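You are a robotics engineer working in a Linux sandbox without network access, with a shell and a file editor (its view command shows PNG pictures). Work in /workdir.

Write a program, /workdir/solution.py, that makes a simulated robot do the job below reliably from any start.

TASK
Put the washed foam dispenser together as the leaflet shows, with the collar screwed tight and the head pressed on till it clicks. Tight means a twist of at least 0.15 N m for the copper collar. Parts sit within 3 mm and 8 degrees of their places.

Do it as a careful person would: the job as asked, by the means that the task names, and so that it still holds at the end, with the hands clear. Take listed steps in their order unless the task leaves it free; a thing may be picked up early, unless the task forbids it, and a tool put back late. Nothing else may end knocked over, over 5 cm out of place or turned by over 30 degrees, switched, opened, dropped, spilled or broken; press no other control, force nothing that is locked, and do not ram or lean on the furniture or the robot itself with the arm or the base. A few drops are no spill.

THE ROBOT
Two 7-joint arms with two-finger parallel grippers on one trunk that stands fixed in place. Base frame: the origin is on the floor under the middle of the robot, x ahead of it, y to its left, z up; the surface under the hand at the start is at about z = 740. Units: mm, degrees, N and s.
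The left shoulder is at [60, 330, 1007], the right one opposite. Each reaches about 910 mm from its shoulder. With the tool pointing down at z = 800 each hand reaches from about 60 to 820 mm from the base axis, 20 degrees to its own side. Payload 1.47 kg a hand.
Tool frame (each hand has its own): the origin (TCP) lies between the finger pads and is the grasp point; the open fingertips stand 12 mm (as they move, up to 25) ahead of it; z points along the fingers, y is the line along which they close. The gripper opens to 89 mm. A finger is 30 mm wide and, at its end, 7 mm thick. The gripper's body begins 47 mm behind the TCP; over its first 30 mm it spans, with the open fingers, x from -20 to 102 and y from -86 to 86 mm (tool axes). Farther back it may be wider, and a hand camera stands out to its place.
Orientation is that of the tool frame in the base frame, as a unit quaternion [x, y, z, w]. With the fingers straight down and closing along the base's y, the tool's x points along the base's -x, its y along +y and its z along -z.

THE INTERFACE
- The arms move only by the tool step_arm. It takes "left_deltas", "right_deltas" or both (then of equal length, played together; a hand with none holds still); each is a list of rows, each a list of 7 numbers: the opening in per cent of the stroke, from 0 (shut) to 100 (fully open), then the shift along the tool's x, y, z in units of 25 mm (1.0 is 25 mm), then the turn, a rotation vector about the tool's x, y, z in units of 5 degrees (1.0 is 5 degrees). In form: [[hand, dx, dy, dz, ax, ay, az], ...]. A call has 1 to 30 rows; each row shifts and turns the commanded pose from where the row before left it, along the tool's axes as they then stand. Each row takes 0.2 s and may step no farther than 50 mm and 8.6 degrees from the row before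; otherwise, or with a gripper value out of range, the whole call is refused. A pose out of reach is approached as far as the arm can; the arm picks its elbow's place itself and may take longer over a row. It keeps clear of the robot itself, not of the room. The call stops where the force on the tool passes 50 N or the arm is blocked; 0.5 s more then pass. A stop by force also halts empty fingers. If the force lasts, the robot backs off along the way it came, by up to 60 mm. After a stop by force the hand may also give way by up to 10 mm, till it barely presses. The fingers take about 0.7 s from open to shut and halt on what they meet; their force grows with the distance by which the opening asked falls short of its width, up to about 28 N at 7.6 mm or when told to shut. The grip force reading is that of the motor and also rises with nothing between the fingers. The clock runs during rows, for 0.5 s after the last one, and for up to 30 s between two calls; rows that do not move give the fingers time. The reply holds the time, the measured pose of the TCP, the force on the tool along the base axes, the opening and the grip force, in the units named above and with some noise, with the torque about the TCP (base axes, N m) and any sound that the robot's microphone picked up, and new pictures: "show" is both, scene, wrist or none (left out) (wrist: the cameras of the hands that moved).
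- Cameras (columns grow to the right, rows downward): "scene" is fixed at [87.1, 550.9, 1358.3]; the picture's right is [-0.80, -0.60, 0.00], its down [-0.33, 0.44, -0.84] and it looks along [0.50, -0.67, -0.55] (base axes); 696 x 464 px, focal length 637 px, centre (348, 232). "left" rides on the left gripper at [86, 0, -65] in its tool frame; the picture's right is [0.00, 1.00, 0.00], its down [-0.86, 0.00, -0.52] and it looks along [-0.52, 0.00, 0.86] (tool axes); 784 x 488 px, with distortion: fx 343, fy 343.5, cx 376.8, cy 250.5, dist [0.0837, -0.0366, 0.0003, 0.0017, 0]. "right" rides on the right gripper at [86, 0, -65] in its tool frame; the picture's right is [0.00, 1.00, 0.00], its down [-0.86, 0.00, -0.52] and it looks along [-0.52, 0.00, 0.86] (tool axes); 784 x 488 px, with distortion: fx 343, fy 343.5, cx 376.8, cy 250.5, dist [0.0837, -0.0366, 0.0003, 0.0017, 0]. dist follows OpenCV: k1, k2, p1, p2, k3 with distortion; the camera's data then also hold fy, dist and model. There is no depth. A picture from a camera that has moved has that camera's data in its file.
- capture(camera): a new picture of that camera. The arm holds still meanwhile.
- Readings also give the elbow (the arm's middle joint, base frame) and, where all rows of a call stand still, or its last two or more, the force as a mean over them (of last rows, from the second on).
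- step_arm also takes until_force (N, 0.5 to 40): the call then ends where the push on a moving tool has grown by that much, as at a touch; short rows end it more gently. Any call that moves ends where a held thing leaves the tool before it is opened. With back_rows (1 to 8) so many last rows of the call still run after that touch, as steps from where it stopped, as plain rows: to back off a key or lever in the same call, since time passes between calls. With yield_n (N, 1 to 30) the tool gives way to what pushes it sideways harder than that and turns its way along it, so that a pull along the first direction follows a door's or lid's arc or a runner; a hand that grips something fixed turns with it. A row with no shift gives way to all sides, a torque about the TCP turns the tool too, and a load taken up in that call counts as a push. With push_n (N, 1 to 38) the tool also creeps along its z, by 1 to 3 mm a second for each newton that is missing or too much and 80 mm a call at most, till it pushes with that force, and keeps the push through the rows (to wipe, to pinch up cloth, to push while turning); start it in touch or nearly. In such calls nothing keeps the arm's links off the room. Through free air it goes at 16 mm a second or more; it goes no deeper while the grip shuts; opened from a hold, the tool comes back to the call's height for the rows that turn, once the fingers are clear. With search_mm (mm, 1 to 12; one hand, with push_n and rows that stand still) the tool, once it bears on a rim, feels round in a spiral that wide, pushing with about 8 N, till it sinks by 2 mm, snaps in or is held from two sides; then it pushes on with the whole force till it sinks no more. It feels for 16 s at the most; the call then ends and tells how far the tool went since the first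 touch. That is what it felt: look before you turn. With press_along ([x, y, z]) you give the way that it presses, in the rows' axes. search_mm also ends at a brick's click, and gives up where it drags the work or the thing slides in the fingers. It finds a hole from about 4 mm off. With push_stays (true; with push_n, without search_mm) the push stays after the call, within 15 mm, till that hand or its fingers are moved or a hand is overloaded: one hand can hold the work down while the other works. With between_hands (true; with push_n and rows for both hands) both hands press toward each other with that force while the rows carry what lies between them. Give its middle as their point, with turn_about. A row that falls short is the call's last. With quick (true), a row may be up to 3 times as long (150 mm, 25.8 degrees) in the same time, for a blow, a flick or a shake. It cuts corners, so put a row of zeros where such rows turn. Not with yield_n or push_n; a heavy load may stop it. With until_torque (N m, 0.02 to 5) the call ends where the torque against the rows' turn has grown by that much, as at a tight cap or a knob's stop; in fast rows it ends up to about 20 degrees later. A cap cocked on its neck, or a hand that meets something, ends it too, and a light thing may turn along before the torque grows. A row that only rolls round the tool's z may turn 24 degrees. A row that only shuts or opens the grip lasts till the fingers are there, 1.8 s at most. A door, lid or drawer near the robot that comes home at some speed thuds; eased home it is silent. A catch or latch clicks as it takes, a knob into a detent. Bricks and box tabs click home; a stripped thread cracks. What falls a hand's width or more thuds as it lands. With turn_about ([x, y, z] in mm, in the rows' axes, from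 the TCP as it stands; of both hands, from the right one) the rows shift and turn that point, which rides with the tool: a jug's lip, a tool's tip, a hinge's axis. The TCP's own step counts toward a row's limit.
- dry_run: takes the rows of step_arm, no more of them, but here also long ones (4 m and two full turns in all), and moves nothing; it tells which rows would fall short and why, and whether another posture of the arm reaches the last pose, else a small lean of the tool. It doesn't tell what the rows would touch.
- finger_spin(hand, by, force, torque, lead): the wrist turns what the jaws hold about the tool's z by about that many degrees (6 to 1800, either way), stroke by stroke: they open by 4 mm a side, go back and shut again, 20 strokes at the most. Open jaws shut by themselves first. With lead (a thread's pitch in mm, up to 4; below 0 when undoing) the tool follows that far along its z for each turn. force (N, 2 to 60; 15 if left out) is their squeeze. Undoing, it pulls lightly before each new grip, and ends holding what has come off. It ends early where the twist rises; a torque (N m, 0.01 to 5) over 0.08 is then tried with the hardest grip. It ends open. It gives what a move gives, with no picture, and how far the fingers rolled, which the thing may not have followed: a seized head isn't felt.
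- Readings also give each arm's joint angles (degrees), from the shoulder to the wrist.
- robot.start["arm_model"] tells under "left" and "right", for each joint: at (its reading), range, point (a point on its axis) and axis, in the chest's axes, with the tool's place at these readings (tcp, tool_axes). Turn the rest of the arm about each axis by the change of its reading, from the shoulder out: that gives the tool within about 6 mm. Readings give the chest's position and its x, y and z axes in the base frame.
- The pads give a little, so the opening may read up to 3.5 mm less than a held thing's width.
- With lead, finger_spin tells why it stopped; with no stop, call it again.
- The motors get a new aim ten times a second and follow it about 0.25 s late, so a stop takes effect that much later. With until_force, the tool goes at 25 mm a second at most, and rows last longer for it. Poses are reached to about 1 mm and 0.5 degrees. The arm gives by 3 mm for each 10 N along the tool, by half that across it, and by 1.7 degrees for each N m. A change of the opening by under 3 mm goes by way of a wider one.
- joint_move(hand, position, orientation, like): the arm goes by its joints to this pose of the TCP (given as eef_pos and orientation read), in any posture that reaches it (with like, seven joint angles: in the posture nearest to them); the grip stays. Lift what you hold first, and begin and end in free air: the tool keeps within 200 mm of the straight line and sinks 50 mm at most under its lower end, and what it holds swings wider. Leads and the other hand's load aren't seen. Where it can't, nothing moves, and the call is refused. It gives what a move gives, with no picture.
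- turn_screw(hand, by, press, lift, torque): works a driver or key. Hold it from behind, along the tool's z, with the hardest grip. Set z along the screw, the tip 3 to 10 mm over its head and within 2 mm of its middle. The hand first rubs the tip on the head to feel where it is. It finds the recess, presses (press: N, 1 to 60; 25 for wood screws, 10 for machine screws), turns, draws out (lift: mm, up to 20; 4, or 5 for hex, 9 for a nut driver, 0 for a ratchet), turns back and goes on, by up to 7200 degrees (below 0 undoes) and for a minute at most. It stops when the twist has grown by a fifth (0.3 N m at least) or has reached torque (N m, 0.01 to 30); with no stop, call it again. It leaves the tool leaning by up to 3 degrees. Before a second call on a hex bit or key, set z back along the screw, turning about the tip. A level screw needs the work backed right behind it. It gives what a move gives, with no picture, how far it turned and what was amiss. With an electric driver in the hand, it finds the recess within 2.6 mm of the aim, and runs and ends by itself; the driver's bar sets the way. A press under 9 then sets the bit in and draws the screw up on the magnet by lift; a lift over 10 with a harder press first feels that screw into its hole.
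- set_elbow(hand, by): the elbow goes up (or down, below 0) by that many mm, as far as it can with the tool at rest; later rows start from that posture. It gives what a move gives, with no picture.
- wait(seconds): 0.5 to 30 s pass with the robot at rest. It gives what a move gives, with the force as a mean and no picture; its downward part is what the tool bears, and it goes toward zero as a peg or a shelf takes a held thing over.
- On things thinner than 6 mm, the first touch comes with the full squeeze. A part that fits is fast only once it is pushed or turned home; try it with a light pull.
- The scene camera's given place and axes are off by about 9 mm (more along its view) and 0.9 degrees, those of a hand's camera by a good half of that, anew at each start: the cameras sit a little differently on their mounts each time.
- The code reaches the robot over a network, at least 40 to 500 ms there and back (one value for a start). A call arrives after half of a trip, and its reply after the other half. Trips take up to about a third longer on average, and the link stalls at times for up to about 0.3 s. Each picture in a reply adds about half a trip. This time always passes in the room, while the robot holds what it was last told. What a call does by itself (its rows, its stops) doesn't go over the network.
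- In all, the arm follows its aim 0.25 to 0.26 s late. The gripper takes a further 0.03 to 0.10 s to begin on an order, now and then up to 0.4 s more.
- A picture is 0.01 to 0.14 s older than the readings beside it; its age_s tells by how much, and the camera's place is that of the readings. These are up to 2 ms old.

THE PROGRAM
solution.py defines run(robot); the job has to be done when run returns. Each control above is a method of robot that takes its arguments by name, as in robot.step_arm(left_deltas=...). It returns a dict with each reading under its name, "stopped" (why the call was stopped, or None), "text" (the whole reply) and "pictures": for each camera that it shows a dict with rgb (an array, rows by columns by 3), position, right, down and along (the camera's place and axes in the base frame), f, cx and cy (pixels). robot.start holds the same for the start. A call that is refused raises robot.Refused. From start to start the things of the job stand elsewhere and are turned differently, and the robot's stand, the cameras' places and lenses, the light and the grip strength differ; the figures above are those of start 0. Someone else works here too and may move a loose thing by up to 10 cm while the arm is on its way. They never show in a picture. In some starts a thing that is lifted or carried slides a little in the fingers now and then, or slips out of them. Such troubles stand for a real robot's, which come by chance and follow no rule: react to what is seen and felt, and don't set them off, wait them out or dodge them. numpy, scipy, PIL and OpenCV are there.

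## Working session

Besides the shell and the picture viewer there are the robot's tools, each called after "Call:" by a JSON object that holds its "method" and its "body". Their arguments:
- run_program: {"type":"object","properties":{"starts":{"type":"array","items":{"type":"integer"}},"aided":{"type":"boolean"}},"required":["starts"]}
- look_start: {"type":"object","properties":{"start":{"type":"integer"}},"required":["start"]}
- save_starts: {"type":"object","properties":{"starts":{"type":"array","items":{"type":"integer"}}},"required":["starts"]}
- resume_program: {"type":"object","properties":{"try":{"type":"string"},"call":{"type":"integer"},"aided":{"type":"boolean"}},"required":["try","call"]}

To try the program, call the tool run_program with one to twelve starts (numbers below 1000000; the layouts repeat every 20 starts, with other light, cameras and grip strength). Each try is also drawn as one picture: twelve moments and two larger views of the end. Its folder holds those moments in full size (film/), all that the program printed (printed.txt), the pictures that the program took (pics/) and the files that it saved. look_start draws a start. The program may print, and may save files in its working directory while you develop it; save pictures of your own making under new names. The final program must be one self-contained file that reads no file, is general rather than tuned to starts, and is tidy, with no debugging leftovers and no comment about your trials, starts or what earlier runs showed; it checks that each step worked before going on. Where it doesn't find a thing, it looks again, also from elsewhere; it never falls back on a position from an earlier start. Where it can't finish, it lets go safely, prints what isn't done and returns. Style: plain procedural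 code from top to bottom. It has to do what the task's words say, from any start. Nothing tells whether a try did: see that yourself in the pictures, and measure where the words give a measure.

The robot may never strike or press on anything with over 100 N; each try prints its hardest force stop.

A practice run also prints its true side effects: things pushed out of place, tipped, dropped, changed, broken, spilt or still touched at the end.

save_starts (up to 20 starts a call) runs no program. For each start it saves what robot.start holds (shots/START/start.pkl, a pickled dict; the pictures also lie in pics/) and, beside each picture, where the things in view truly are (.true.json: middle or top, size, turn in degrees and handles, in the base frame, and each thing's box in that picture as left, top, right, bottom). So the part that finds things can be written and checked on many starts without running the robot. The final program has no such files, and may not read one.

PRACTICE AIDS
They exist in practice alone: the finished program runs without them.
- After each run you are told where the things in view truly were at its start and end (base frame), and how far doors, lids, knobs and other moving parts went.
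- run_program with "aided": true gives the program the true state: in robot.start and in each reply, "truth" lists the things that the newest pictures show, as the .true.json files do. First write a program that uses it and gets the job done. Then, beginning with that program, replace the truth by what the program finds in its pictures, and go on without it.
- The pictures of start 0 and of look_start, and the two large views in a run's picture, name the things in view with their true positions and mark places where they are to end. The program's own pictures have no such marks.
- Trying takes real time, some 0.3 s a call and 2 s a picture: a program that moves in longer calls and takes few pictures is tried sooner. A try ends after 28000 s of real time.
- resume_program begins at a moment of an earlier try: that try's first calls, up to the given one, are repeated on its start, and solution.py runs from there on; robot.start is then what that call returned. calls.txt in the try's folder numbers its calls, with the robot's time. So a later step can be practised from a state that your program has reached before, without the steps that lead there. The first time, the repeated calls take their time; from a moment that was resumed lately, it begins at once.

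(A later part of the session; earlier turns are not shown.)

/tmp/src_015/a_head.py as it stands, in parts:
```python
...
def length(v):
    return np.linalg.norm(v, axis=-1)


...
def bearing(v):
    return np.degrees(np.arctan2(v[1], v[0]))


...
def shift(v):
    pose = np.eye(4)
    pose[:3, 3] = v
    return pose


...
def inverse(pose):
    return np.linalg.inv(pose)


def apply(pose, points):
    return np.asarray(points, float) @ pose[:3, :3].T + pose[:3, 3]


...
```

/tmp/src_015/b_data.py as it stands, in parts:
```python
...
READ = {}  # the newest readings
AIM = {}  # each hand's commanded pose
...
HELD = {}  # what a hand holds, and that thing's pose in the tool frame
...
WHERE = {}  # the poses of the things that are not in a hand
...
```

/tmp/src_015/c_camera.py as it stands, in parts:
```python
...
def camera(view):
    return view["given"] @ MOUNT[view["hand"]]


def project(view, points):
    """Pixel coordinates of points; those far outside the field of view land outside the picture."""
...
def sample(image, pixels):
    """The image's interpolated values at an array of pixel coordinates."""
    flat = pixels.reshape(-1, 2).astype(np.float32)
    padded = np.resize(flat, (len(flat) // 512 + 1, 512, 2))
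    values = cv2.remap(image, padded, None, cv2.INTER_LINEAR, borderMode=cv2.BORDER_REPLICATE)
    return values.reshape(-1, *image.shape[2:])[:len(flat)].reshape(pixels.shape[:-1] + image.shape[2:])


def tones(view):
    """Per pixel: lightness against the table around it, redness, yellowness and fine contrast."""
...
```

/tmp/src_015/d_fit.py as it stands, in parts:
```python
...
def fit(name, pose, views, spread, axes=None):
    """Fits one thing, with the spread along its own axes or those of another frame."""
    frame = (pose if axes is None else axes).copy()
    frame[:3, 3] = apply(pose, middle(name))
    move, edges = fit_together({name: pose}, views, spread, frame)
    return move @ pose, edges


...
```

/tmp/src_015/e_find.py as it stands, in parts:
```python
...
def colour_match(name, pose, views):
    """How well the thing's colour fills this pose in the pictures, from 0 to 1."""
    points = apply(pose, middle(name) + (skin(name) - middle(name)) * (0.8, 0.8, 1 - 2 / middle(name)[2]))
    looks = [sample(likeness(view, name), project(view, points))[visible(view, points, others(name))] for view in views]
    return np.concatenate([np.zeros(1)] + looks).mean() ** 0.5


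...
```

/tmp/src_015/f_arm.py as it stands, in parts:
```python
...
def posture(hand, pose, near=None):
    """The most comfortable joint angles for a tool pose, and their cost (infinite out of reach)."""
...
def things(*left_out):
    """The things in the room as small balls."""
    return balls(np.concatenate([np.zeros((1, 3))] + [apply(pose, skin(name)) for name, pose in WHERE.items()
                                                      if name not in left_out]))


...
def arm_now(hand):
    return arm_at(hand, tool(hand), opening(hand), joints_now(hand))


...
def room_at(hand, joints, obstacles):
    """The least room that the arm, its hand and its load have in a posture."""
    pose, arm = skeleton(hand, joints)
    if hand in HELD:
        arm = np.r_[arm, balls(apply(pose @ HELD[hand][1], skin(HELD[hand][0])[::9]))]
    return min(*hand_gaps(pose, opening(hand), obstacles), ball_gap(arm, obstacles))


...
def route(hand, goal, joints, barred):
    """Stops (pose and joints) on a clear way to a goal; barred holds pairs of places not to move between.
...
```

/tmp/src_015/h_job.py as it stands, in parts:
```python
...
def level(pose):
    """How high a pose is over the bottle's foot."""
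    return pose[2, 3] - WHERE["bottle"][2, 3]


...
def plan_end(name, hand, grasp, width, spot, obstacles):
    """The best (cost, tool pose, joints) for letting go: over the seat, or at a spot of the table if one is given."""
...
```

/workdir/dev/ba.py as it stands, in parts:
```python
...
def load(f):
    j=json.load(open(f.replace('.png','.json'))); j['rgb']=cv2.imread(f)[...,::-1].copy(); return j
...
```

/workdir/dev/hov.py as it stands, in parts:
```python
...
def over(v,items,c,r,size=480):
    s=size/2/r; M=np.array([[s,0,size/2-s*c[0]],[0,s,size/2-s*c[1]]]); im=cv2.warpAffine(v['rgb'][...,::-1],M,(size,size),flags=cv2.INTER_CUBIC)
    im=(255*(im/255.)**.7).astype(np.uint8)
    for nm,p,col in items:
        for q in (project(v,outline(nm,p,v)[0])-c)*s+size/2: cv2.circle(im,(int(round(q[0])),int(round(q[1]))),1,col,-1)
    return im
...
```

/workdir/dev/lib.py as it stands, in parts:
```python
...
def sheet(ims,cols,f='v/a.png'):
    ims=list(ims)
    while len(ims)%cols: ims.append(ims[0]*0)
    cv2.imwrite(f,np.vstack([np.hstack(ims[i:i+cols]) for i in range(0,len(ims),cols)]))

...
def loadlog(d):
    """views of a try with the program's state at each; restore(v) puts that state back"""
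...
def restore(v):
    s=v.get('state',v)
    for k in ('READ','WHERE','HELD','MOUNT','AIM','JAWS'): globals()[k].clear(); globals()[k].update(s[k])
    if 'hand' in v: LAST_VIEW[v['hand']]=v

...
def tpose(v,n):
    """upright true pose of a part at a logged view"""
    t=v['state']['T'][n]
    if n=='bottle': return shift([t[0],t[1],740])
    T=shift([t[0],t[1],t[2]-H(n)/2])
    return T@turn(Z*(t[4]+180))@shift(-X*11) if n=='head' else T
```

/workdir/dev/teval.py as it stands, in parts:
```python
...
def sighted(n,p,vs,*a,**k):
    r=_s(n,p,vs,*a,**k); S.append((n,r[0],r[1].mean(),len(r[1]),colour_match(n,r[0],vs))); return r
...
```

```bash
cd /workdir && export OMP_NUM_THREADS=1 OPENBLAS_NUM_THREADS=1; cat > /tmp/m.py <<'E'
exec(open('/workdir/dev/lib.py').read())
np.set_printoptions(precision=0)
L=pickle.load(open('runs/015_start51/log.pkl','rb'))
for c,h,s in L[-4:]: print(c,s['READ']['right_joint angles'],s['READ']['right_eef_pos'],s['READ']['left_joint angles'])
restore(L[-2][2]); h='right'; g=inverse(WHERE['screen'])@shift(-Z*55)@AIM[h]; HELD[h]=('screen',inverse(g)); del WHERE['screen']; READ['right_gripper_width']=10.4
cost,end,j=plan_end('screen',h,g,10.5,None,np.r_[things(),arm_now('left')]); goal=shift(Z*(165+22-level(end@inverse(g))))@end; j=posture(h,goal,j)[0]
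for p,q in route(h,goal,j,[]): print(p[:3,3],q,bearing(p[:3,0]).round(),room_at(h,q,arm_now('left')),room_at(h,q,things()))
E
python3 /tmp/m.py; cat runs/015*/calls.txt | awk '{if($4=="joint_move") h[int($2-p)]++; p=$2} END{for(k in h) print k,h[k]}' | sort -n | tr '\n' ';'
```

```text
114 [41.8, 33.3, -0.5, 78.7, 13.7, 51.7, 141.2] [558.4, 155.1, 954.9] [-13.1, 32.3, 1.7, 90.1, 51.4, 92.7, -59.8]
115 [41.8, 33.3, -0.5, 78.7, 13.7, 51.7, 141.2] [558.4, 155.1, 954.9] [-13.1, 32.3, 1.7, 90.1, 51.4, 92.7, -59.8]
120 [57.9, 49.9, 0.3, 67.7, -22.9, 61.8, -86.5] [480.8, 212.0, 832.3] [-46.7, -42.9, 0.1, 137.5, 0.0, 85.4, 13.2]
-1 [-46.6, -43.0, 0.1, 137.6, 0.0, 85.5, 13.5] [240.0, -520.0, 1060.1] [-46.7, -42.9, 0.1, 137.5, 0.0, 85.4, 13.3]
[481. 212. 832.] [ 58.  50.   0.  68. -23.  62. -86.] 155.0 40.0 40.0
[468. 174. 982.] [ 57.  34.   1.  70. -21.  74. -92.] 155.0 40.0 40.0
[ 559.  152. 1034.] [ 40.  33.   1.  66.  14.  66. 136.] -100.0 40.0 40.0
[559. 152. 964.] [ 41.  34.  -0.  76.  15.  56. 133.] -100.0 40.0 22.188601324047923
-1053 1;-1044 1;-977 1;-875 1;-796 1;-748 1;-739 1;-708 1;-676 1;-326 1;-23 1;0 3;1 210;2 471;3 249;4 118;5 49;6 25;7 17;8 9;9 10;10 5;11 2;12 3;13 1;17 3;20 1;21 1;25 2;26 1;31 1;33 4;36 1;
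```

View /workdir/runs/015_start51/film.png

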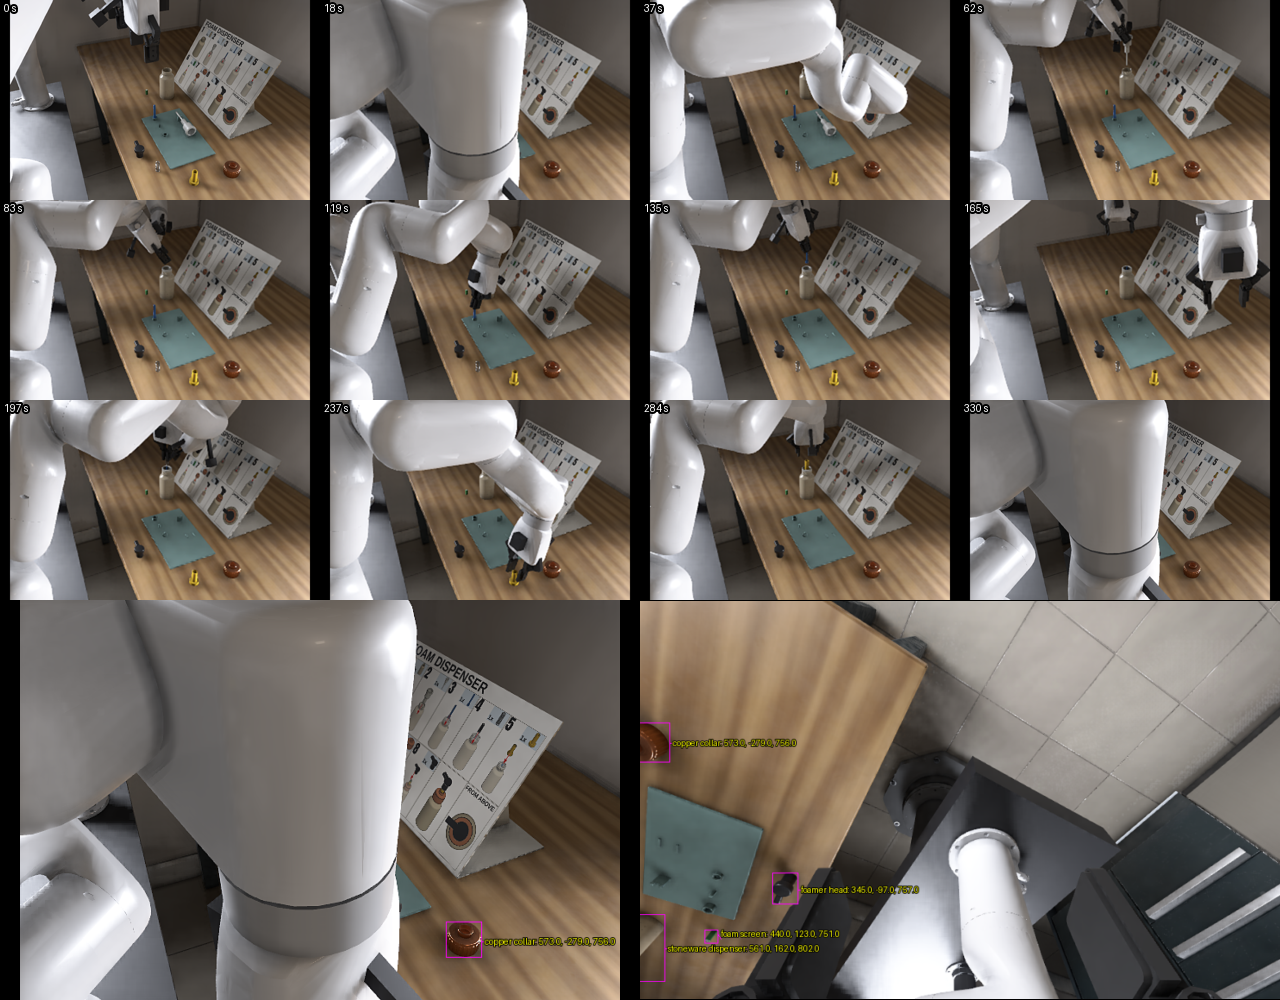

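```bash
cd /workdir && export OMP_NUM_THREADS=1 OPENBLAS_NUM_THREADS=1; cat > /tmp/m.py <<'E'
__name__='x'
exec(open('/workdir/dev/hov.py').read())
def pair(k,c):
    V,L=loadlog('runs/015_start%d'%k); vs=[v for v in V if v['call']<=c][-2:]; restore(vs[1]); return vs
def show(v,items,c,r): ims.append(over(v,items,project(v,c),r*343/length(camera(v)[:3,3]-c),330))
v=pair(42,273)[1]; p,e=fit('head',WHERE['head'],[v],(3,3,0,0,0,0),np.eye(4)); print(e.mean(),colour_match('head',p,[v]),sample(tones(v),project(v,apply(p,[[0,0,34]])))); show(v,[('head',p,(0,255,0))],p[:3,3]+Z*20,50)
ims.append(cv2.resize(v['rgb'][...,::-1],(330,330)))
for k,c in ((46,287),(49,319),(42,164),(47,29)):
    vs=pair(k,c); p=WHERE['bottle']
    for s in (6,4,2):
        p,e=sighted('bottle',p,vs,s); print(k,(p-WHERE['bottle'])[:3,3],round(e.mean(),2),round(colour_match('bottle',p,vs),2),end=' ')
    it=[('bottle',p,(0,255,0))]; T=vs[1]['state']['T']; print(T['bottle'],WHERE['bottle'][:3,3])
    if k in(46,49):
        q,e=sighted('head',tpose(vs[1],'head'),vs,1.5); print('   head',e.mean(),colour_match('head',q,vs),bearing(q[:3,0]),bearing(WHERE['head'][:3,0]),T['head']); it.append(('head',q,(255,0,255)))
    for v in vs: show(v,it,p[:3,3]+Z*110,95)
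sheet(ims,5)
E
python3 /tmp/m.py
```

```text
0.4531284 0.4059953415065299 [[1.1 0.1 0.  0. ]]
46 [ 0.1 -0.3 -0.2] 0.56 0.86 46 [ 0.4 -0.3 -0.1] 0.56 0.86 46 [ 0.1 -0.1  1.2] 0.52 0.86 (413, 169, 802, 0, -83) [412.9 170.1 740. ]
   head 0.4438512 0.4290810970191322 -14.000000000000009 -14.999999999999998 (424, 165, 919, 5, 166)
49 [-0.1  0.5  0.5] 0.62 0.66 49 [-0.   0.7  0.6] 0.63 0.66 49 [-0.   0.7  0.6] 0.63 0.66 (507, 377, 802, 0, -8) [506.1 375.5 740. ]
   head 0.38804865 0.5913415045959327 161.0 165.0 (498, 379, 913, 8, -19)
42 [ 0.1 -0.2  3.8] 0.55 0.95 42 [ 0.1 -0.1  3.9] 0.51 0.95 42 [0.2 0.  4.2] 0.54 0.95 (470, 135, 802, 0, -158) [470.  134.2 740. ]
47 [1.7 2.3 5.3] 0.68 0.95 47 [1.9 2.7 5.2] 0.6 0.95 47 [1.6 2.4 4.8] 0.47 0.95 (518, 192, 802, 0, -44) [517.9 191.2 740. ]
```

View /workdir/v/a.png

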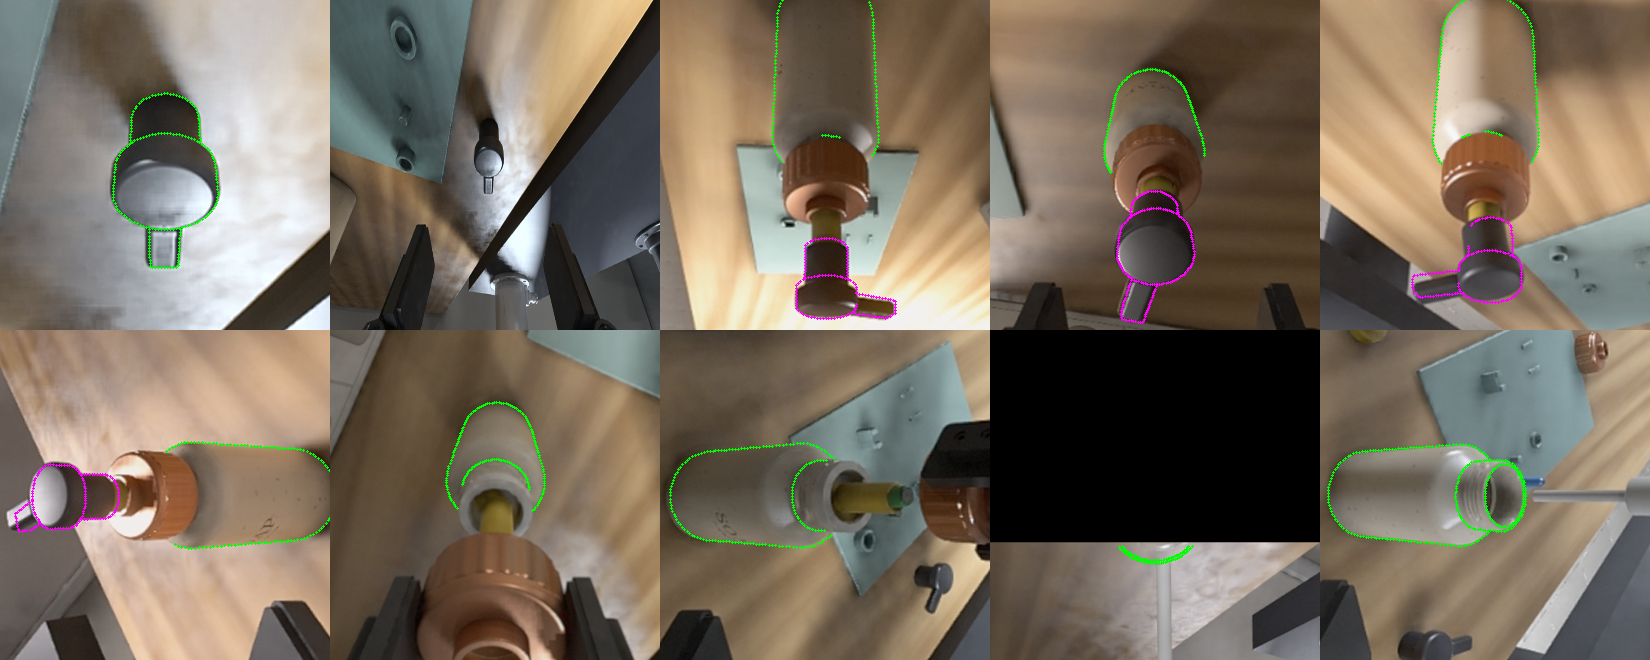

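```bash
cd /workdir && wc -l src/*.py && cat src/a_head.py src/b_data.py src/c_camera.py
```

```text
   85 src/a_head.py
  104 src/b_data.py
  137 src/c_camera.py
  168 src/d_fit.py
  139 src/e_find.py
  220 src/f_arm.py
  123 src/g_move.py
  413 src/h_job.py
  191 src/i_run.py
 1580 total
"""Puts the foam dispenser together: barrel, rod, spring, piston, screen, collar, head.

Lengths are in mm and angles in degrees. A pose is a 4 x 4 matrix in the base frame. A thing's own
frame has its origin in the middle of its foot and its z along its axis, upward once assembled.
"""
import contextlib
import functools
import itertools

import cv2
import numpy as np
from scipy import ndimage
from scipy.optimize import least_squares
from scipy.sparse.csgraph import shortest_path
from scipy.spatial.distance import cdist
from scipy.spatial.transform import Rotation

# ------------------------------------------------------------------ geometry

X, Y, Z = np.eye(3)


def unit(v):
    return v / np.maximum(np.linalg.norm(v, axis=-1, keepdims=True), 1e-9)


def dot(a, b):
    return np.sum(a * b, axis=-1)


def length(v):
    return np.linalg.norm(v, axis=-1)


def wrap(angle):
    return (angle + 180) % 360 - 180


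def bearing(v):
    return np.degrees(np.arctan2(v[1], v[0]))


def between(a, b):
    return np.degrees(np.arccos(np.clip(dot(unit(a), unit(b)), -1, 1)))


def shift(v):
    pose = np.eye(4)
    pose[:3, 3] = v
    return pose


def turn(v):
    """The rotation about v by its length."""
    pose = np.eye(4)
    pose[:3, :3] = cv2.Rodrigues(np.radians(np.asarray(v, float)))[0]
    return pose


def swing(a, b):
    """The smallest rotation that takes direction a to direction b."""
    return turn(unit(np.cross(a, b)) * between(a, b))


def about(point, rotation):
    return shift(point) @ rotation @ shift(-np.asarray(point))


def inverse(pose):
    return np.linalg.inv(pose)


def apply(pose, points):
    return np.asarray(points, float) @ pose[:3, :3].T + pose[:3, 3]


def ring(radius, height, count=48):
    angle = np.linspace(0, 2 * np.pi, count, endpoint=False)
    return np.stack([radius * np.cos(angle), radius * np.sin(angle), np.full(count, float(height))], 1)


def grid(*values):
    return np.stack(np.meshgrid(*values, indexing="ij"), -1).reshape(-1, len(values)).astype(float)


# ------------------------------------------------------------------ the things and the robot


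def lathe(*outline):
    """The corners of a convex turned piece, from (radius, height) pairs."""
    return np.concatenate([ring(radius, height) for radius, height in outline])


def tube(radius, low, high):
    return lathe((radius, low), (radius, high))


# Each thing is a list of convex pieces.
PIECES = {
    "leaflet": [grid((-1, 1), (-210, 210), (0, 300))],
    "mat": [grid((-80, 80), (-130, 130), (0, 5))],
    "stands": [grid((-44, -26), (96, 114), (5, 15)), grid((-39, -31), (54, 62), (5, 20)), grid((-43, -27), (4, 20), (5, 13)),
               grid((37, 53), (56, 62), (5, 26)), grid((26, 64), (-38, -12), (5, 8))],
    "bottle": [lathe((28.5, 0), (30, 3), (30, 94), (27.8, 99), (24.3, 103), (19, 106)),
               lathe((19.7, 106), (19.8, 123), (18.6, 125))],
    "barrel": [tube(3.2, 0, 52), lathe((3.2, 52), (9, 55.3), (9, 81)), lathe((9, 81), (15.8, 86), (15.8, 110)),
               tube(19.5, 110, 118)],
    "rod": [tube(5.8, 0, 10), lathe((3.8, 10), (3.8, 63), (3, 64.8), (1, 66))],
    "piston": [tube(13, 0, 10), tube(8, 10, 47)],
    "screen": [tube(5.3, 0, 22)],
    "collar": [lathe((23.4, 0), (23.4, 22), (22.9, 23.5), (21.6, 25)), tube(10.6, 25, 33)],
    "head": [tube(10.9, 0, 22.3), lathe((15, 22.3), (15, 32.7), (13.6, 34)), grid((12, 37.3), (-4.8, 4.8), (25, 32))],
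    "spring": [tube(6.1, 0, 36)],
}
# Circles that show on end faces: radius, height and the way that the face looks.
RIMS = {
    "leaflet": [], "mat": [], "rod": [], "spring": [],
    "bottle": [(17.3, 124.7, 1)],
    "barrel": [(19.5, 118, 1), (13.7, 118, 1), (19.5, 110, -1)],
    "piston": [(8, 47, 1), (6, 47, 1), (13, 10, 1), (13, 0, -1)],
    "screen": [(4.3, 22, 1)],
    "collar": [(10.6, 33, 1), (8.5, 33, 1), (22.7, 24, 1), (21, 0, -1), (23.4, 0.5, -1)],
    "head": [],
}

# The ways a thing can come to rest: the tilt of its axis and its turn about that axis.
RESTS = {
    "mat": [(0, 0)], "bottle": [(0, 0)], "barrel": [(87, 0)], "rod": [(0, 0), (92, 0)],
    "piston": [(0, 0), (98, 0), (180, 0)], "screen": [(0, 0), (90, 0)],
    "collar": [(0, 0), (90, 0), (145, 0), (180, 0)], "head": [(0, 0), (79, 75), (79, -75), (180, 0)],
    "spring": [(0, 0), (90, 0)],
}
# Where a part can be gripped: the height that the pads reach to, its width there, and whether the
# fingers come from its top (180) or from its foot (0).
GRIPS = {
    "barrel": [(107, 38.4, 180)], "rod": [(53, 8, 180)], "spring": [(23, 12.4, 180)],
    "piston": [(29, 16, 180), (14, 26, 0)], "screen": [(13.5, 10.5, 180)],
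    "collar": [(9, 47.3, 180), (17, 47.3, 0)], "head": [(20, 30.5, 180), (-10, 21.8, 180), (16, 21.8, 0)],
}
# Heights over the bottle's foot: of a part's foot once it is seated, and of what it has to pass over
# on its way there. The third figure is how far it may be left to slide home by itself.
SEATS = {
    "barrel": (15, 125, 18), "rod": (72, 133, 25), "spring": (82, 138, 40), "piston": (118, 138, 2),
    "screen": (150.5, 165, 7), "collar": (120, 173, 1), "head": (160.5, 173, 1),
}
ALIKE_AT_BOTH_ENDS = ("spring", "screen")
TABLE = 740

HANDS = ("left", "right")
SIDE = {"left": 1, "right": -1}
OTHER = {"left": "right", "right": "left"}
WIDE = 88.7

READ = {}  # the newest readings
AIM = {}  # each hand's commanded pose
JAWS = {}  # each hand's commanded opening
HELD = {}  # what a hand holds, and that thing's pose in the tool frame
MOUNT = {}  # how each camera sits, against its given place
LAST_VIEW = {}  # each camera's newest picture
WHERE = {}  # the poses of the things that are not in a hand


def tool(hand):
    pose = shift(READ[hand + "_eef_pos"])
    pose[:3, :3] = Rotation.from_quat(READ[hand + "_orientation"]).as_matrix()
    return pose


def opening(hand):
    return READ[hand + "_gripper_width"]


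def fingertip(width):
    """How far the fingertips stand ahead of the TCP; they swing on 55 mm links."""
    return np.sqrt(55 ** 2 - (width / 2 - 9) ** 2) - 30


def hand_boxes(width):
    """The hand as boxes (low corner, high corner) in the tool frame; the first two are the fingertips."""
    gap, tip = width / 2, fingertip(width)
    finger = [[(-15, gap, tip - 19), (15, gap + 6.5, tip)], [(-15, gap, tip - 58), (15, gap + 12, tip - 19)],
              [(-19, gap + 3, tip - 70), (19, gap + 28, tip - 36)], [(-20, gap + 3, -85), (20, 66 + gap * 0.45, tip - 58)]]
    pairs = [np.sort(np.array(box) * (1, side, 1), axis=0) for box in finger for side in (1, -1)]
    body = [[(-20, -33, -77), (36, 33, -47)], [(-35, -62, -150), (38, 62, -70)],
            [(-56, -19, -122), (-35, 19, -77)], [(-48, -45, -250), (48, 45, -145)],
            [(62, -24, -77), (103, 24, -47)], [(62, -24, -118), (128, 24, -77)], [(30, -12, -175), (100, 12, -90)]]
    return np.array(pairs + body, float)


# ------------------------------------------------------------------ cameras


def make_view(hand, picture):
    """A hand camera's picture, with its pose and the hands' poses at that moment."""
    given = shift(picture["position"])
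    given[:3, :3] = Rotation.from_matrix(np.array([picture[k] for k in ("right", "down", "along")]).T).as_matrix()
    lens = np.array([[picture["f"], 0, picture["cx"]], [0, picture.get("fy", picture["f"]), picture["cy"]], [0, 0, 1]])
    return {"hand": hand, "given": given, "lens": lens, "dist": np.array(picture.get("dist", np.zeros(5)), float),
            "rgb": np.ascontiguousarray(picture["rgb"], np.uint8), "maps": {},
            "hands": {h: (tool(h), opening(h)) for h in HANDS},
            "held": {name: AIM[h] @ within for h, (name, within) in HELD.items()}}


def camera(view):
    return view["given"] @ MOUNT[view["hand"]]


def project(view, points):
    """Pixel coordinates of points; those far outside the field of view land outside the picture."""
    pose = camera(view)
    local = (np.asarray(points, float) - pose[:3, 3]) @ pose[:3, :3]
    depth = np.maximum(local[..., 2], 1.0)
    x, y = np.clip(local[..., 0] / depth, -1.25, 1.25), np.clip(local[..., 1] / depth, -0.9, 0.9)
    k1, k2, p1, p2, k3 = view["dist"]
    r2 = x * x + y * y
    gain = 1 + r2 * (k1 + r2 * (k2 + r2 * k3))
    u = x * gain + 2 * p1 * x * y + p2 * (r2 + 2 * x * x)
    v = y * gain + 2 * p2 * x * y + p1 * (r2 + 2 * y * y)
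    lens = view["lens"]
    return np.stack([u * lens[0, 0] + lens[0, 2], v * lens[1, 1] + lens[1, 2]], -1)


def in_picture(view, pixels, border=4):
    rows, columns = view["rgb"].shape[:2]
    return np.all((pixels > border) & (pixels < [columns - 1 - border, rows - 1 - border]), axis=-1)


def sample(image, pixels):
    """The image's interpolated values at an array of pixel coordinates."""
    flat = pixels.reshape(-1, 2).astype(np.float32)
    padded = np.resize(flat, (len(flat) // 512 + 1, 512, 2))
    values = cv2.remap(image, padded, None, cv2.INTER_LINEAR, borderMode=cv2.BORDER_REPLICATE)
    return values.reshape(-1, *image.shape[2:])[:len(flat)].reshape(pixels.shape[:-1] + image.shape[2:])


def tones(view):
    """Per pixel: lightness against the table around it, redness, yellowness and fine contrast."""
    if "tones" not in view["maps"]:
        level = np.log(cv2.GaussianBlur(view["rgb"].astype(np.float32), None, 0.7) + 8)
        light, colour = level.mean(2), -np.diff(level, axis=2)
        wood = np.all(colour > (0.12, 0.2), axis=2)
        if wood.mean() > 0.05:
            colour += np.float32((0.33, 0.4)) - np.median(colour[wood], axis=0)
        fine = np.minimum(abs(light - cv2.medianBlur(light, 5)), 0.15)
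        fine = cv2.GaussianBlur(fine, None, 2)
        ground = np.float32((colour[..., 1] > 0.25) | (colour[..., 0] < 0)) + 0.02
        around = cv2.blur(light * ground, (121, 121)) / cv2.blur(ground, (121, 121))
        view["maps"]["tones"] = np.dstack([light - around, colour, fine])
    return view["maps"]["tones"]


def likeness(view, name):
    """Per pixel, from 0 to 1: how much it looks like this thing's stuff."""
    if name not in view["maps"]:
        light, red, yellow, fine = np.moveaxis(tones(view), 2, 0)
        margins = {
            "table": (np.maximum(yellow - 0.2, -red),),
            "leaflet": (red - 0.02, 0.22 - red, 0.22 - yellow),
            "mat": (-red, red + 0.2, yellow + 0.02, 0.22 - yellow),
            "bottle": (red - 0.12, 0.275 - red, yellow - 0.15, yellow - red + 0.02),
            "barrel": (red - 0.02, 0.18 - red, 0.18 - yellow, light / 5),
            "rod": (-0.08 - red, -0.08 - yellow),
            "piston": (yellow - red - 0.35, red - 0.1),
            "screen": (yellow - red - 0.35, 0.05 - red),
            "collar": (red - 0.6 * yellow - 0.18, red - 0.25),
            "head": (red - 0.01, 0.22 - red, 0.17 - yellow, (-0.1 - light) / 5),
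            "spring": (red - 0.01, 0.27 - red, 0.27 - yellow, fine - 0.042),
        }[name]
        view["maps"][name] = np.clip(0.5 + np.min(margins, axis=0) / 0.04, 0, 1)
    return view["maps"][name]


def keypoints(view):
    """Directions (in the camera's frame) and descriptors of the picture's distinct spots."""
    if "spots" not in view:
        grey = np.log(cv2.cvtColor(view["rgb"], cv2.COLOR_RGB2GRAY) + np.float32(25))
        even = np.clip(128 + 120 * (grey - cv2.GaussianBlur(grey, None, 30)), 0, 255).astype(np.uint8)
        spots, marks = cv2.SIFT_create(1500, contrastThreshold=0.025, enable_precise_upscale=True).detectAndCompute(even, None)
        pixels = np.array([spot.pt for spot in spots]).reshape(-1, 1, 2)
        flat = cv2.undistortPointsIter(pixels, view["lens"], view["dist"], None, None, (3, 20, 1e-6))[:, 0]
        view["spots"] = unit(np.c_[flat, np.ones(len(flat))]), np.sqrt(marks / marks.sum(1, keepdims=True))
    return view["spots"]


def crossings(pairs):
    """Where matched rays meet, by how many pixels they miss, and the angle between them."""
    found = []
    for first, second, rays_a, rays_b in pairs:
        pose_a, pose_b = camera(first), camera(second)
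        a, b, base = rays_a @ pose_a[:3, :3].T, rays_b @ pose_b[:3, :3].T, pose_b[:3, 3] - pose_a[:3, 3]
        normal = np.cross(a, b)
        sine2 = dot(normal, normal) + 1e-12
        far_a, far_b = dot(np.cross(base, b), normal) / sine2, dot(np.cross(base, a), normal) / sine2
        miss = unit(normal) @ base / np.hypot(far_a, far_b) * first["lens"][0, 0]
        angle = between(a, b) * (np.minimum(far_a, far_b) > 120)
        found.append(np.c_[pose_a[:3, 3] + a * far_a[:, None], miss, angle])
    found = np.concatenate(found)
    return found[:, :3], found[:, 3], found[:, 4]


def calibrate(views):
    """Finds how both cameras sit on their mounts; returns the points of the room seen on the way."""
    pairs = []
    for first, second in itertools.combinations(views, 2):
        (rays_a, marks_a), (rays_b, marks_b) = keypoints(first), keypoints(second)
        matches = [(m.queryIdx, m.trainIdx) for m, n in cv2.BFMatcher().knnMatch(marks_a, marks_b, k=2)
                   if m.distance < 0.8 * n.distance]
        if matches and length(first["given"][:3, 3] - second["given"][:3, 3]) > 30:
            i, j = np.array(matches).T
            points, miss, angle = crossings([(first, second, rays_a[i], rays_b[j])])
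            keep = (abs(miss) < 15) & (angle > 5) & (points[:, 2] > -100)
            pairs.append((first, second, rays_a[i[keep]], rays_b[j[keep]]))

    def misses(errors):
        for hand, error in zip(HANDS, errors.reshape(2, 6)):
            MOUNT[hand] = shift(error[:3] * 3) @ turn(error[3:] * 0.4)
        return np.r_[crossings(pairs)[1], 0.2 * errors]

    errors = np.zeros(12)
    for loss, scale in (("soft_l1", 0.5), ("cauchy", 0.3)):
        errors = least_squares(misses, errors, loss=loss, f_scale=scale, xtol=1e-3, max_nfev=25).x
    misses(errors)
    points, miss, angle = crossings(pairs)
    return points[(abs(miss) < 0.6) & (angle > 10)]
```

```bash
cd /workdir && cat src/d_fit.py src/e_find.py
```

```text
# ------------------------------------------------------------------ fitting a thing's shape to pictures

STEP = 0.5  # pixels between the samples across an edge
STEPS = np.arange(-30, 30.1, STEP)


@functools.cache
def bounds(name):
    return np.array([(piece.min(0), piece.max(0)) for piece in PIECES[name]])


def middle(name):
    return Z * bounds(name)[:, 1, 2].max() / 2


@functools.cache
def skin(name):
    """Points a few mm apart all over a thing."""
    spacing = {"leaflet": 10, "mat": 4, "bottle": 5}.get(name, 3)
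    points = []
    for piece, (low, high) in zip(PIECES[name], bounds(name)):
        steps = [np.linspace(a, b, int((b - a) / spacing) + 2) for a, b in zip(low, high)]
        if len(piece) == 8:
            points.append(grid(*steps))
        else:
            radii = np.interp(steps[2], piece[:, 2], length(piece[:, :2]))
            points += [ring(radius, height, int(6.3 * radius / spacing) + 4) for radius, height in zip(radii, steps[2])]
    return np.concatenate(points)


def behind(eye, points, pose, boxes):
    """Which points are hidden from the eye by any of these boxes."""
    back = inverse(pose)
    start = apply(back, eye)
    rays = apply(back, points) - start + 1e-9
    hits = (boxes - start) / rays[:, None, None]
    enter, leave = hits.min(2).max(2), hits.max(2).min(2)
    return np.any((enter < leave) & (enter > 0.02) & (enter < 1), axis=1)


def covered(eye, points, name, pose):
    """Which points a thing hides from the eye; its round pieces count as eight-sided."""
    hidden = np.zeros(len(points), bool)
    for piece, box in zip(PIECES[name], bounds(name)):
        turns = (0,) if len(piece) == 8 else (0, 45)
        hidden |= np.all([behind(eye, points, pose @ turn(Z * angle), box[None]) for angle in turns], axis=0)
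    return hidden


def others(name):
    """The things that can hide this one."""
    return [other for other in PIECES if other not in (name, "mat", "stands", "spring")]


def visible(view, points, hiders):
    """Which points this picture shows, given the hands and these things."""
    eye = camera(view)[:3, 3]
    shown = in_picture(view, project(view, points))
    for pose, width in view["hands"].values():
        shown &= ~behind(eye, points, pose, hand_boxes(width) + [[-1.2], [1.2]])
    for other, pose in {**view["held"], **WHERE}.items():
        if other in hiders:
            shown &= ~covered(eye, points, other, pose)
    return shown


def outline(name, pose, view):
    """Points along a thing's edges in this picture, and their outward normals there."""
    eye = apply(inverse(pose), camera(view)[:3, 3])
    rims = [ring(radius, height) for radius, height, way in RIMS[name] if (eye[2] - height) * way > 0.3 * length(eye)]
    points, normals, hulls = [], [], []
    for piece in PIECES[name] + rims:
        pixels = project(view, apply(pose, piece))
        order = cv2.convexHull(pixels.astype(np.float32), returnPoints=False)[:, 0]
        order = np.r_[order, order[0]]
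        sides = np.diff(pixels[order], axis=0)
        outward = unit(sides[:, ::-1] * (1, -1))
        run = np.r_[0, np.cumsum(length(sides))]
        stops = np.arange(0.5, run[-1], max(2.0, run[-1] / 150))
        points.append(np.stack([np.interp(stops, run, piece[order, k]) for k in range(3)], 1))
        normals.append(outward[np.searchsorted(run, stops) - 1])
        hulls.append((outward, dot(outward, pixels[order[:-1]])))
    points, normals = np.concatenate(points), np.concatenate(normals)
    placed = apply(pose, points)
    pixels, keep = project(view, placed), visible(view, placed, others(name))
    for (low, high), (outward, offset) in zip(bounds(name), hulls):
        nearer = np.where(eye[2] > points[:, 2], high[2] > points[:, 2] + 0.5, low[2] < points[:, 2] - 0.5)
        keep &= ~(nearer & np.all(pixels @ outward.T - offset < -0.7, axis=1))
    return placed[keep], normals[keep]


def edge_profiles(view, name, pixels, normals):
    """How much of this thing's edge there is at each of the STEPS along each normal, from 0 to 1."""
    if "soft" not in view["maps"]:
        view["maps"]["soft"] = cv2.GaussianBlur(view["rgb"].astype(np.float32), None, 0.6)
    line = pixels[:, None] + normals[:, None] * STEPS[:, None]
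    along = normals[:, None, ::-1] * (1, -1)
    colour = sum(sample(view["maps"]["soft"], line + side * along) for side in (-1.2, 0, 1.2)) / 3
    change = np.gradient(colour, STEP, axis=1)
    level = ndimage.uniform_filter1d(colour, 13, axis=1) + 20
    change /= level
    strength = length(2.5 * change - 1.5 * change.mean(2, keepdims=True))
    edge = strength ** 2 / (ndimage.maximum_filter1d(strength, 9, axis=1) ** 2 + 0.05 ** 2)
    ending = -7.5 * ndimage.gaussian_filter1d(sample(likeness(view, name), line), 3, axis=1, order=1)
    return 0.7 * edge + 0.3 * ending


def fit_together(poses, views, spread, frame, floor=0):
    """The common move that lays some things' edges on those of the pictures, and how well each bit then lies.

    spread says how far off they may be along and about the frame's axes. Edges under floor are left out.
    """
    random, moved, move = np.random.default_rng(1), np.zeros(6), np.eye(4)
    for scale in (1, 0.4, 0.15):
        axes, centre, tables, levers = frame[:3, :3], (move @ frame)[:3, 3], [], []
        for view, (name, pose) in itertools.product(views, poses.items()):
            points, normals = outline(name, move @ pose, view)
            points, normals = points[points[:, 2] > floor], normals[points[:, 2] > floor]
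            if len(points) > 5:
                nudged = [points + axis * 0.1 for axis in axes.T]
                nudged += [points + np.cross(axis, points - centre) * np.radians(0.1) for axis in axes.T]
                levers.append(dot(project(view, nudged) - project(view, points), normals) * 10)
                tables.append(edge_profiles(view, name, project(view, points), normals))
        if not tables:
            return move, np.zeros(1)
        table, lever = np.concatenate(tables), np.concatenate(levers, 1) * np.c_[list(spread)] / STEP
        mean, scatter, doubt = np.zeros(6), np.eye(6) * scale, 0.002 + 1 / len(table)
        for _ in range(8):
            tries = mean + random.standard_normal((300, 6)) @ scatter
            slide = tries @ lever
            blurred = ndimage.gaussian_filter1d(table, np.clip(0.2 * slide.std(0).mean(), 0.5, 4), axis=1)
            column = np.clip(np.rint(slide).astype(int) + len(STEPS) // 2, 0, len(STEPS) - 1)
            scores = blurred[np.arange(len(table)), column]
            best = np.argsort(doubt * dot(tries + moved, tries + moved) - scores.mean(1))[:24]
            mean, scatter = tries[best].mean(0), np.linalg.cholesky(np.cov(tries[best].T) * 1.3 + 1e-8 * np.eye(6)).T
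        step, moved = mean * spread, moved + mean
        move = shift(axes @ step[:3]) @ about(centre, turn(axes @ step[3:])) @ move
    return move, scores[best[0]]


def fit(name, pose, views, spread, axes=None):
    """Fits one thing, with the spread along its own axes or those of another frame."""
    frame = (pose if axes is None else axes).copy()
    frame[:3, 3] = apply(pose, middle(name))
    move, edges = fit_together({name: pose}, views, spread, frame)
    return move @ pose, edges


def sighted(name, pose, views, slack, lean=0, floor=0):
    """An upright thing's pose from how far to the side each picture shows it, and how well its edges lie.

    Each picture is fitted by itself, so a camera's error is the same for all things that are near each other.
    """
    sides, rises, offsets, edges = [], [], [], []
    for view in views:
        toward = camera(view)[:3, 3] - apply(pose, middle(name) * (1 + (floor > 0)))
        frame = shift(pose[:3, 3]) @ turn(Z * bearing(toward))
        move, scores = fit_together({name: pose}, [view], (0, slack, slack, lean, 0, 0), frame, floor)
        move = inverse(frame) @ move @ frame
        sides.append(frame[:3, 1])
        rises.append(frame[:3, 0] * toward[2] / length(toward[:2]))
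        offsets.append((move[1, 3], move[1, 2], move[2, 3]))
        edges.append(scores)
    step, tip, _ = np.linalg.lstsq(np.r_[sides, 0.12 * np.eye(3)], np.r_[offsets, np.zeros((3, 3))], rcond=None)[0].T
    step[2] = np.average(np.array(offsets)[:, 2] + np.array(rises) @ step, weights=[len(scores) for scores in edges])
    return shift(step) @ about(pose[:3, 3], swing(Z, Z + tip)) @ pose, np.concatenate(edges)


# ------------------------------------------------------------------ finding things on the table


def core(name):
    """Points well inside a thing."""
    spots = grid((0.3, 0.7), (0.3, 0.7), (0.12, 0.5, 0.88))
    return np.concatenate([low + spots * (high - low) for low, high in bounds(name)])


def ground(places):
    """The height of the table or the mat under places."""
    if "mat" not in WHERE:
        return TABLE
    return TABLE + 5 * np.all(abs(apply(inverse(WHERE["mat"]), places)[..., :2]) < (80, 130), axis=-1)


def hovering(name, pose):
    """How far a thing in this pose would be over the ground, or sunk into it."""
    corners = apply(pose, np.concatenate(PIECES[name]))
    return np.min(corners[:, 2] - ground(corners))


def resting(name, tilt, roll, yaw):
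    """The pose of a thing that rests on the table with its middle over the origin."""
    pose = turn(Z * yaw) @ turn(Y * tilt) @ turn(Z * roll) @ shift(-middle(name))
    return shift(Z * (TABLE - apply(pose, np.concatenate(PIECES[name]))[:, 2].min())) @ pose


def open_table(view):
    """Per pixel: whether it shows the table's level, with neither a hand nor the leaflet in the way."""
    if "open" not in view["maps"]:
        rows, columns = view["rgb"].shape[:2]
        pixels = grid(np.arange(4, rows, 8), np.arange(4, columns, 8))[:, None, ::-1].copy()
        flat = cv2.undistortPoints(pixels, view["lens"], view["dist"])[:, 0]
        eye, rays = camera(view)[:3, 3], np.c_[flat, np.ones(len(flat))] @ camera(view)[:3, :3].T
        points = eye + rays * (TABLE - eye[2]) / np.minimum(rays[:, 2:], -0.01)
        shown = visible(view, points, ["leaflet"]).reshape(len(range(4, rows, 8)), -1).astype(np.float32)
        view["maps"]["open"] = cv2.resize(cv2.erode(shown, None), (columns, rows))
    return view["maps"]["open"]


def agreement(name, points, views):
    """How much the pictures that show each point look like this thing there."""
    total, count = 0, 0.3
    for view in views:
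        pixels = project(view, points)
        shown = sample(open_table(view), pixels) * in_picture(view, pixels)
        total, count = total + shown * sample(likeness(view, name), pixels), count + shown
    return total / np.maximum(count, min(2.3, len(views)))


def likely_spots(name, views):
    """The places of the table where the thing's colour stands out most."""
    size = {"mat": 70, "bottle": 20, "collar": 14, "barrel": 12, "head": 9, "piston": 7}.get(name, 3.5)
    cell = max(3, size / 4)
    xs, ys = np.arange(140, 800, cell), np.arange(-520, 560, cell)
    strength = np.zeros((len(xs), len(ys)))
    for height in {round(apply(resting(name, *rest, 0), middle(name))[2] / 6) * 6 + 2 for rest in RESTS[name]}:
        level = agreement(name, grid(xs, ys, [height]), views).reshape(strength.shape)
        near, around = (ndimage.gaussian_filter(level, size / cell * k) for k in (0.6, 2))
        strength = np.maximum(strength, near - around)
    table = agreement("table", grid(xs, ys, [TABLE]), views).reshape(strength.shape)
    strength *= np.clip(4 * ndimage.gaussian_filter(table, 40 / cell) - 1.4, 0, 1)
    peaks = np.argwhere((strength == ndimage.maximum_filter(strength, 9)) & (strength > max(0.06, 0.4 * strength.max())))
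    return [np.array([xs[i], ys[j], 0]) for i, j in sorted(peaks, key=lambda peak: -strength[tuple(peak)])]


def guesses(name, spot, views):
    """For each way of resting, the poses near a spot that the thing's colour fills best."""
    for tilt, roll in RESTS[name]:
        turns = name in ("mat", "head") or tilt % 180 > 0
        reach = {"mat": 84, "barrel": 42, "bottle": 9, "head": 9}.get(name, 15 if turns else 6)
        steps = np.linspace(-reach, reach, 15 if reach > 15 else 7)
        offsets = spot + grid(steps, steps, [0] if name in ("mat", "bottle") else [0, 5])
        options = []
        for yaw in range(0, 360, 10 if turns else 360):
            pose = resting(name, tilt, roll, yaw)
            points = core(name) * ((2.3, 2.3, 1) if name == "mat" else 1)
            filled = agreement(name, apply(pose, points) + offsets[:, None], views).mean(1)
            options.append((filled.max(), shift(offsets[filled >= 0.98 * filled.max()].mean(0)) @ pose))
        filled, pose = max(options, key=lambda option: option[0])
        yield filled, pose
        if 80 < tilt < 100 and name in ("rod", "piston", "collar"):
            yield filled, about(apply(pose, middle(name)), turn(Z * 180)) @ pose


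def colour_match(name, pose, views):
    """How well the thing's colour fills this pose in the pictures, from 0 to 1."""
    points = apply(pose, middle(name) + (skin(name) - middle(name)) * (0.8, 0.8, 1 - 2 / middle(name)[2]))
    looks = [sample(likeness(view, name), project(view, points))[visible(view, points, others(name))] for view in views]
    return np.concatenate([np.zeros(1)] + looks).mean() ** 0.5


def refine(name, pose, views, slack=1.0):
    """Fits a thing in all its freedoms; returns its pose, how sure the match is (0 to 1) and its weight."""
    spread = {"mat": (12, 12, 0, 0, 0, 6), "bottle": (8, 8, 1.5, 0, 0, 0), "head": (3, 3, 3, 6, 6, 10),
              "barrel": (3, 3, 5, 5, 5, 0)}.get(name, (3, 3, 3, 7, 7, 0))
    pose, edges = fit(name, pose, views, np.array(spread) * slack)
    edges = edges * colour_match(name, pose, views)
    return pose, edges.mean(), np.sum(edges - 0.15) / (1 + (hovering(name, pose) / 8) ** 2)


def taken(spot, name):
    """Whether another thing is known to be at this spot of the table."""
    return any(length(apply(WHERE[other], skin(other))[:, :2] - spot[:2]).min() < 5
               for other in set(others(name)) & set(WHERE) - {"leaflet"})


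def find(name, views, before=None):
    """Looks for a thing in these pictures, also where it was before; returns its pose and how sure the match is."""
    spots = [spot for spot in likely_spots(name, views) if name != "spring" or not taken(spot, name)]
    options = sorted((option for spot in spots[:4] for option in guesses(name, spot, views)), key=lambda o: -o[0])
    starts = [pose for filled, pose in options[:7] if filled > 0.5 * options[0][0]] + [before] * (before is not None)
    matches = [refine(name, pose, views) for pose in starts]
    matches = [match for match in matches if abs(hovering(name, match[0])) < 10]
    if not matches:
        return None, 0
    return refine(name, max(matches, key=lambda match: match[2])[0], views, 0.6)[:2]


def find_leaflet(points, views):
    """Lays the leaflet's sloping face through the points that were seen above the table."""
    points = points[(points[:, 2] > TABLE + 15) & (points[:, 2] < TABLE + 280) & (points[:, 0] > 300)]
    if len(points) < 30:
        return
    corners = points[np.random.default_rng(1).integers(len(points), size=(300, 3))]
    normals = unit(np.cross(corners[:, 1] - corners[:, 0], corners[:, 2] - corners[:, 0]))
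    close = (abs(dot(points - corners[:, :1], normals[:, None])) < 3) & (length(normals) > 0.5)[:, None]
    points = points[close[np.argmax(close.sum(1))]]
    normal = np.linalg.svd(points - points.mean(0), full_matrices=False)[2][2]
    level = unit(np.cross(Z, normal))
    pose = shift(points.mean(0))
    pose[:3, :3] = np.array([normal, level, np.cross(normal, level)]).T
    low, high = np.percentile(apply(inverse(pose), points)[:, 1], (0.5, 99.5))
    foot = (TABLE - pose[2, 3]) / pose[2, 2]
    matches = [fit("leaflet", pose @ shift([0, side, foot]), views, (1, 12, 3, 0, 0, 0)) for side in (low + 193, high - 193)]
    WHERE["leaflet"] = max(matches, key=lambda match: match[1].sum())[0]
```

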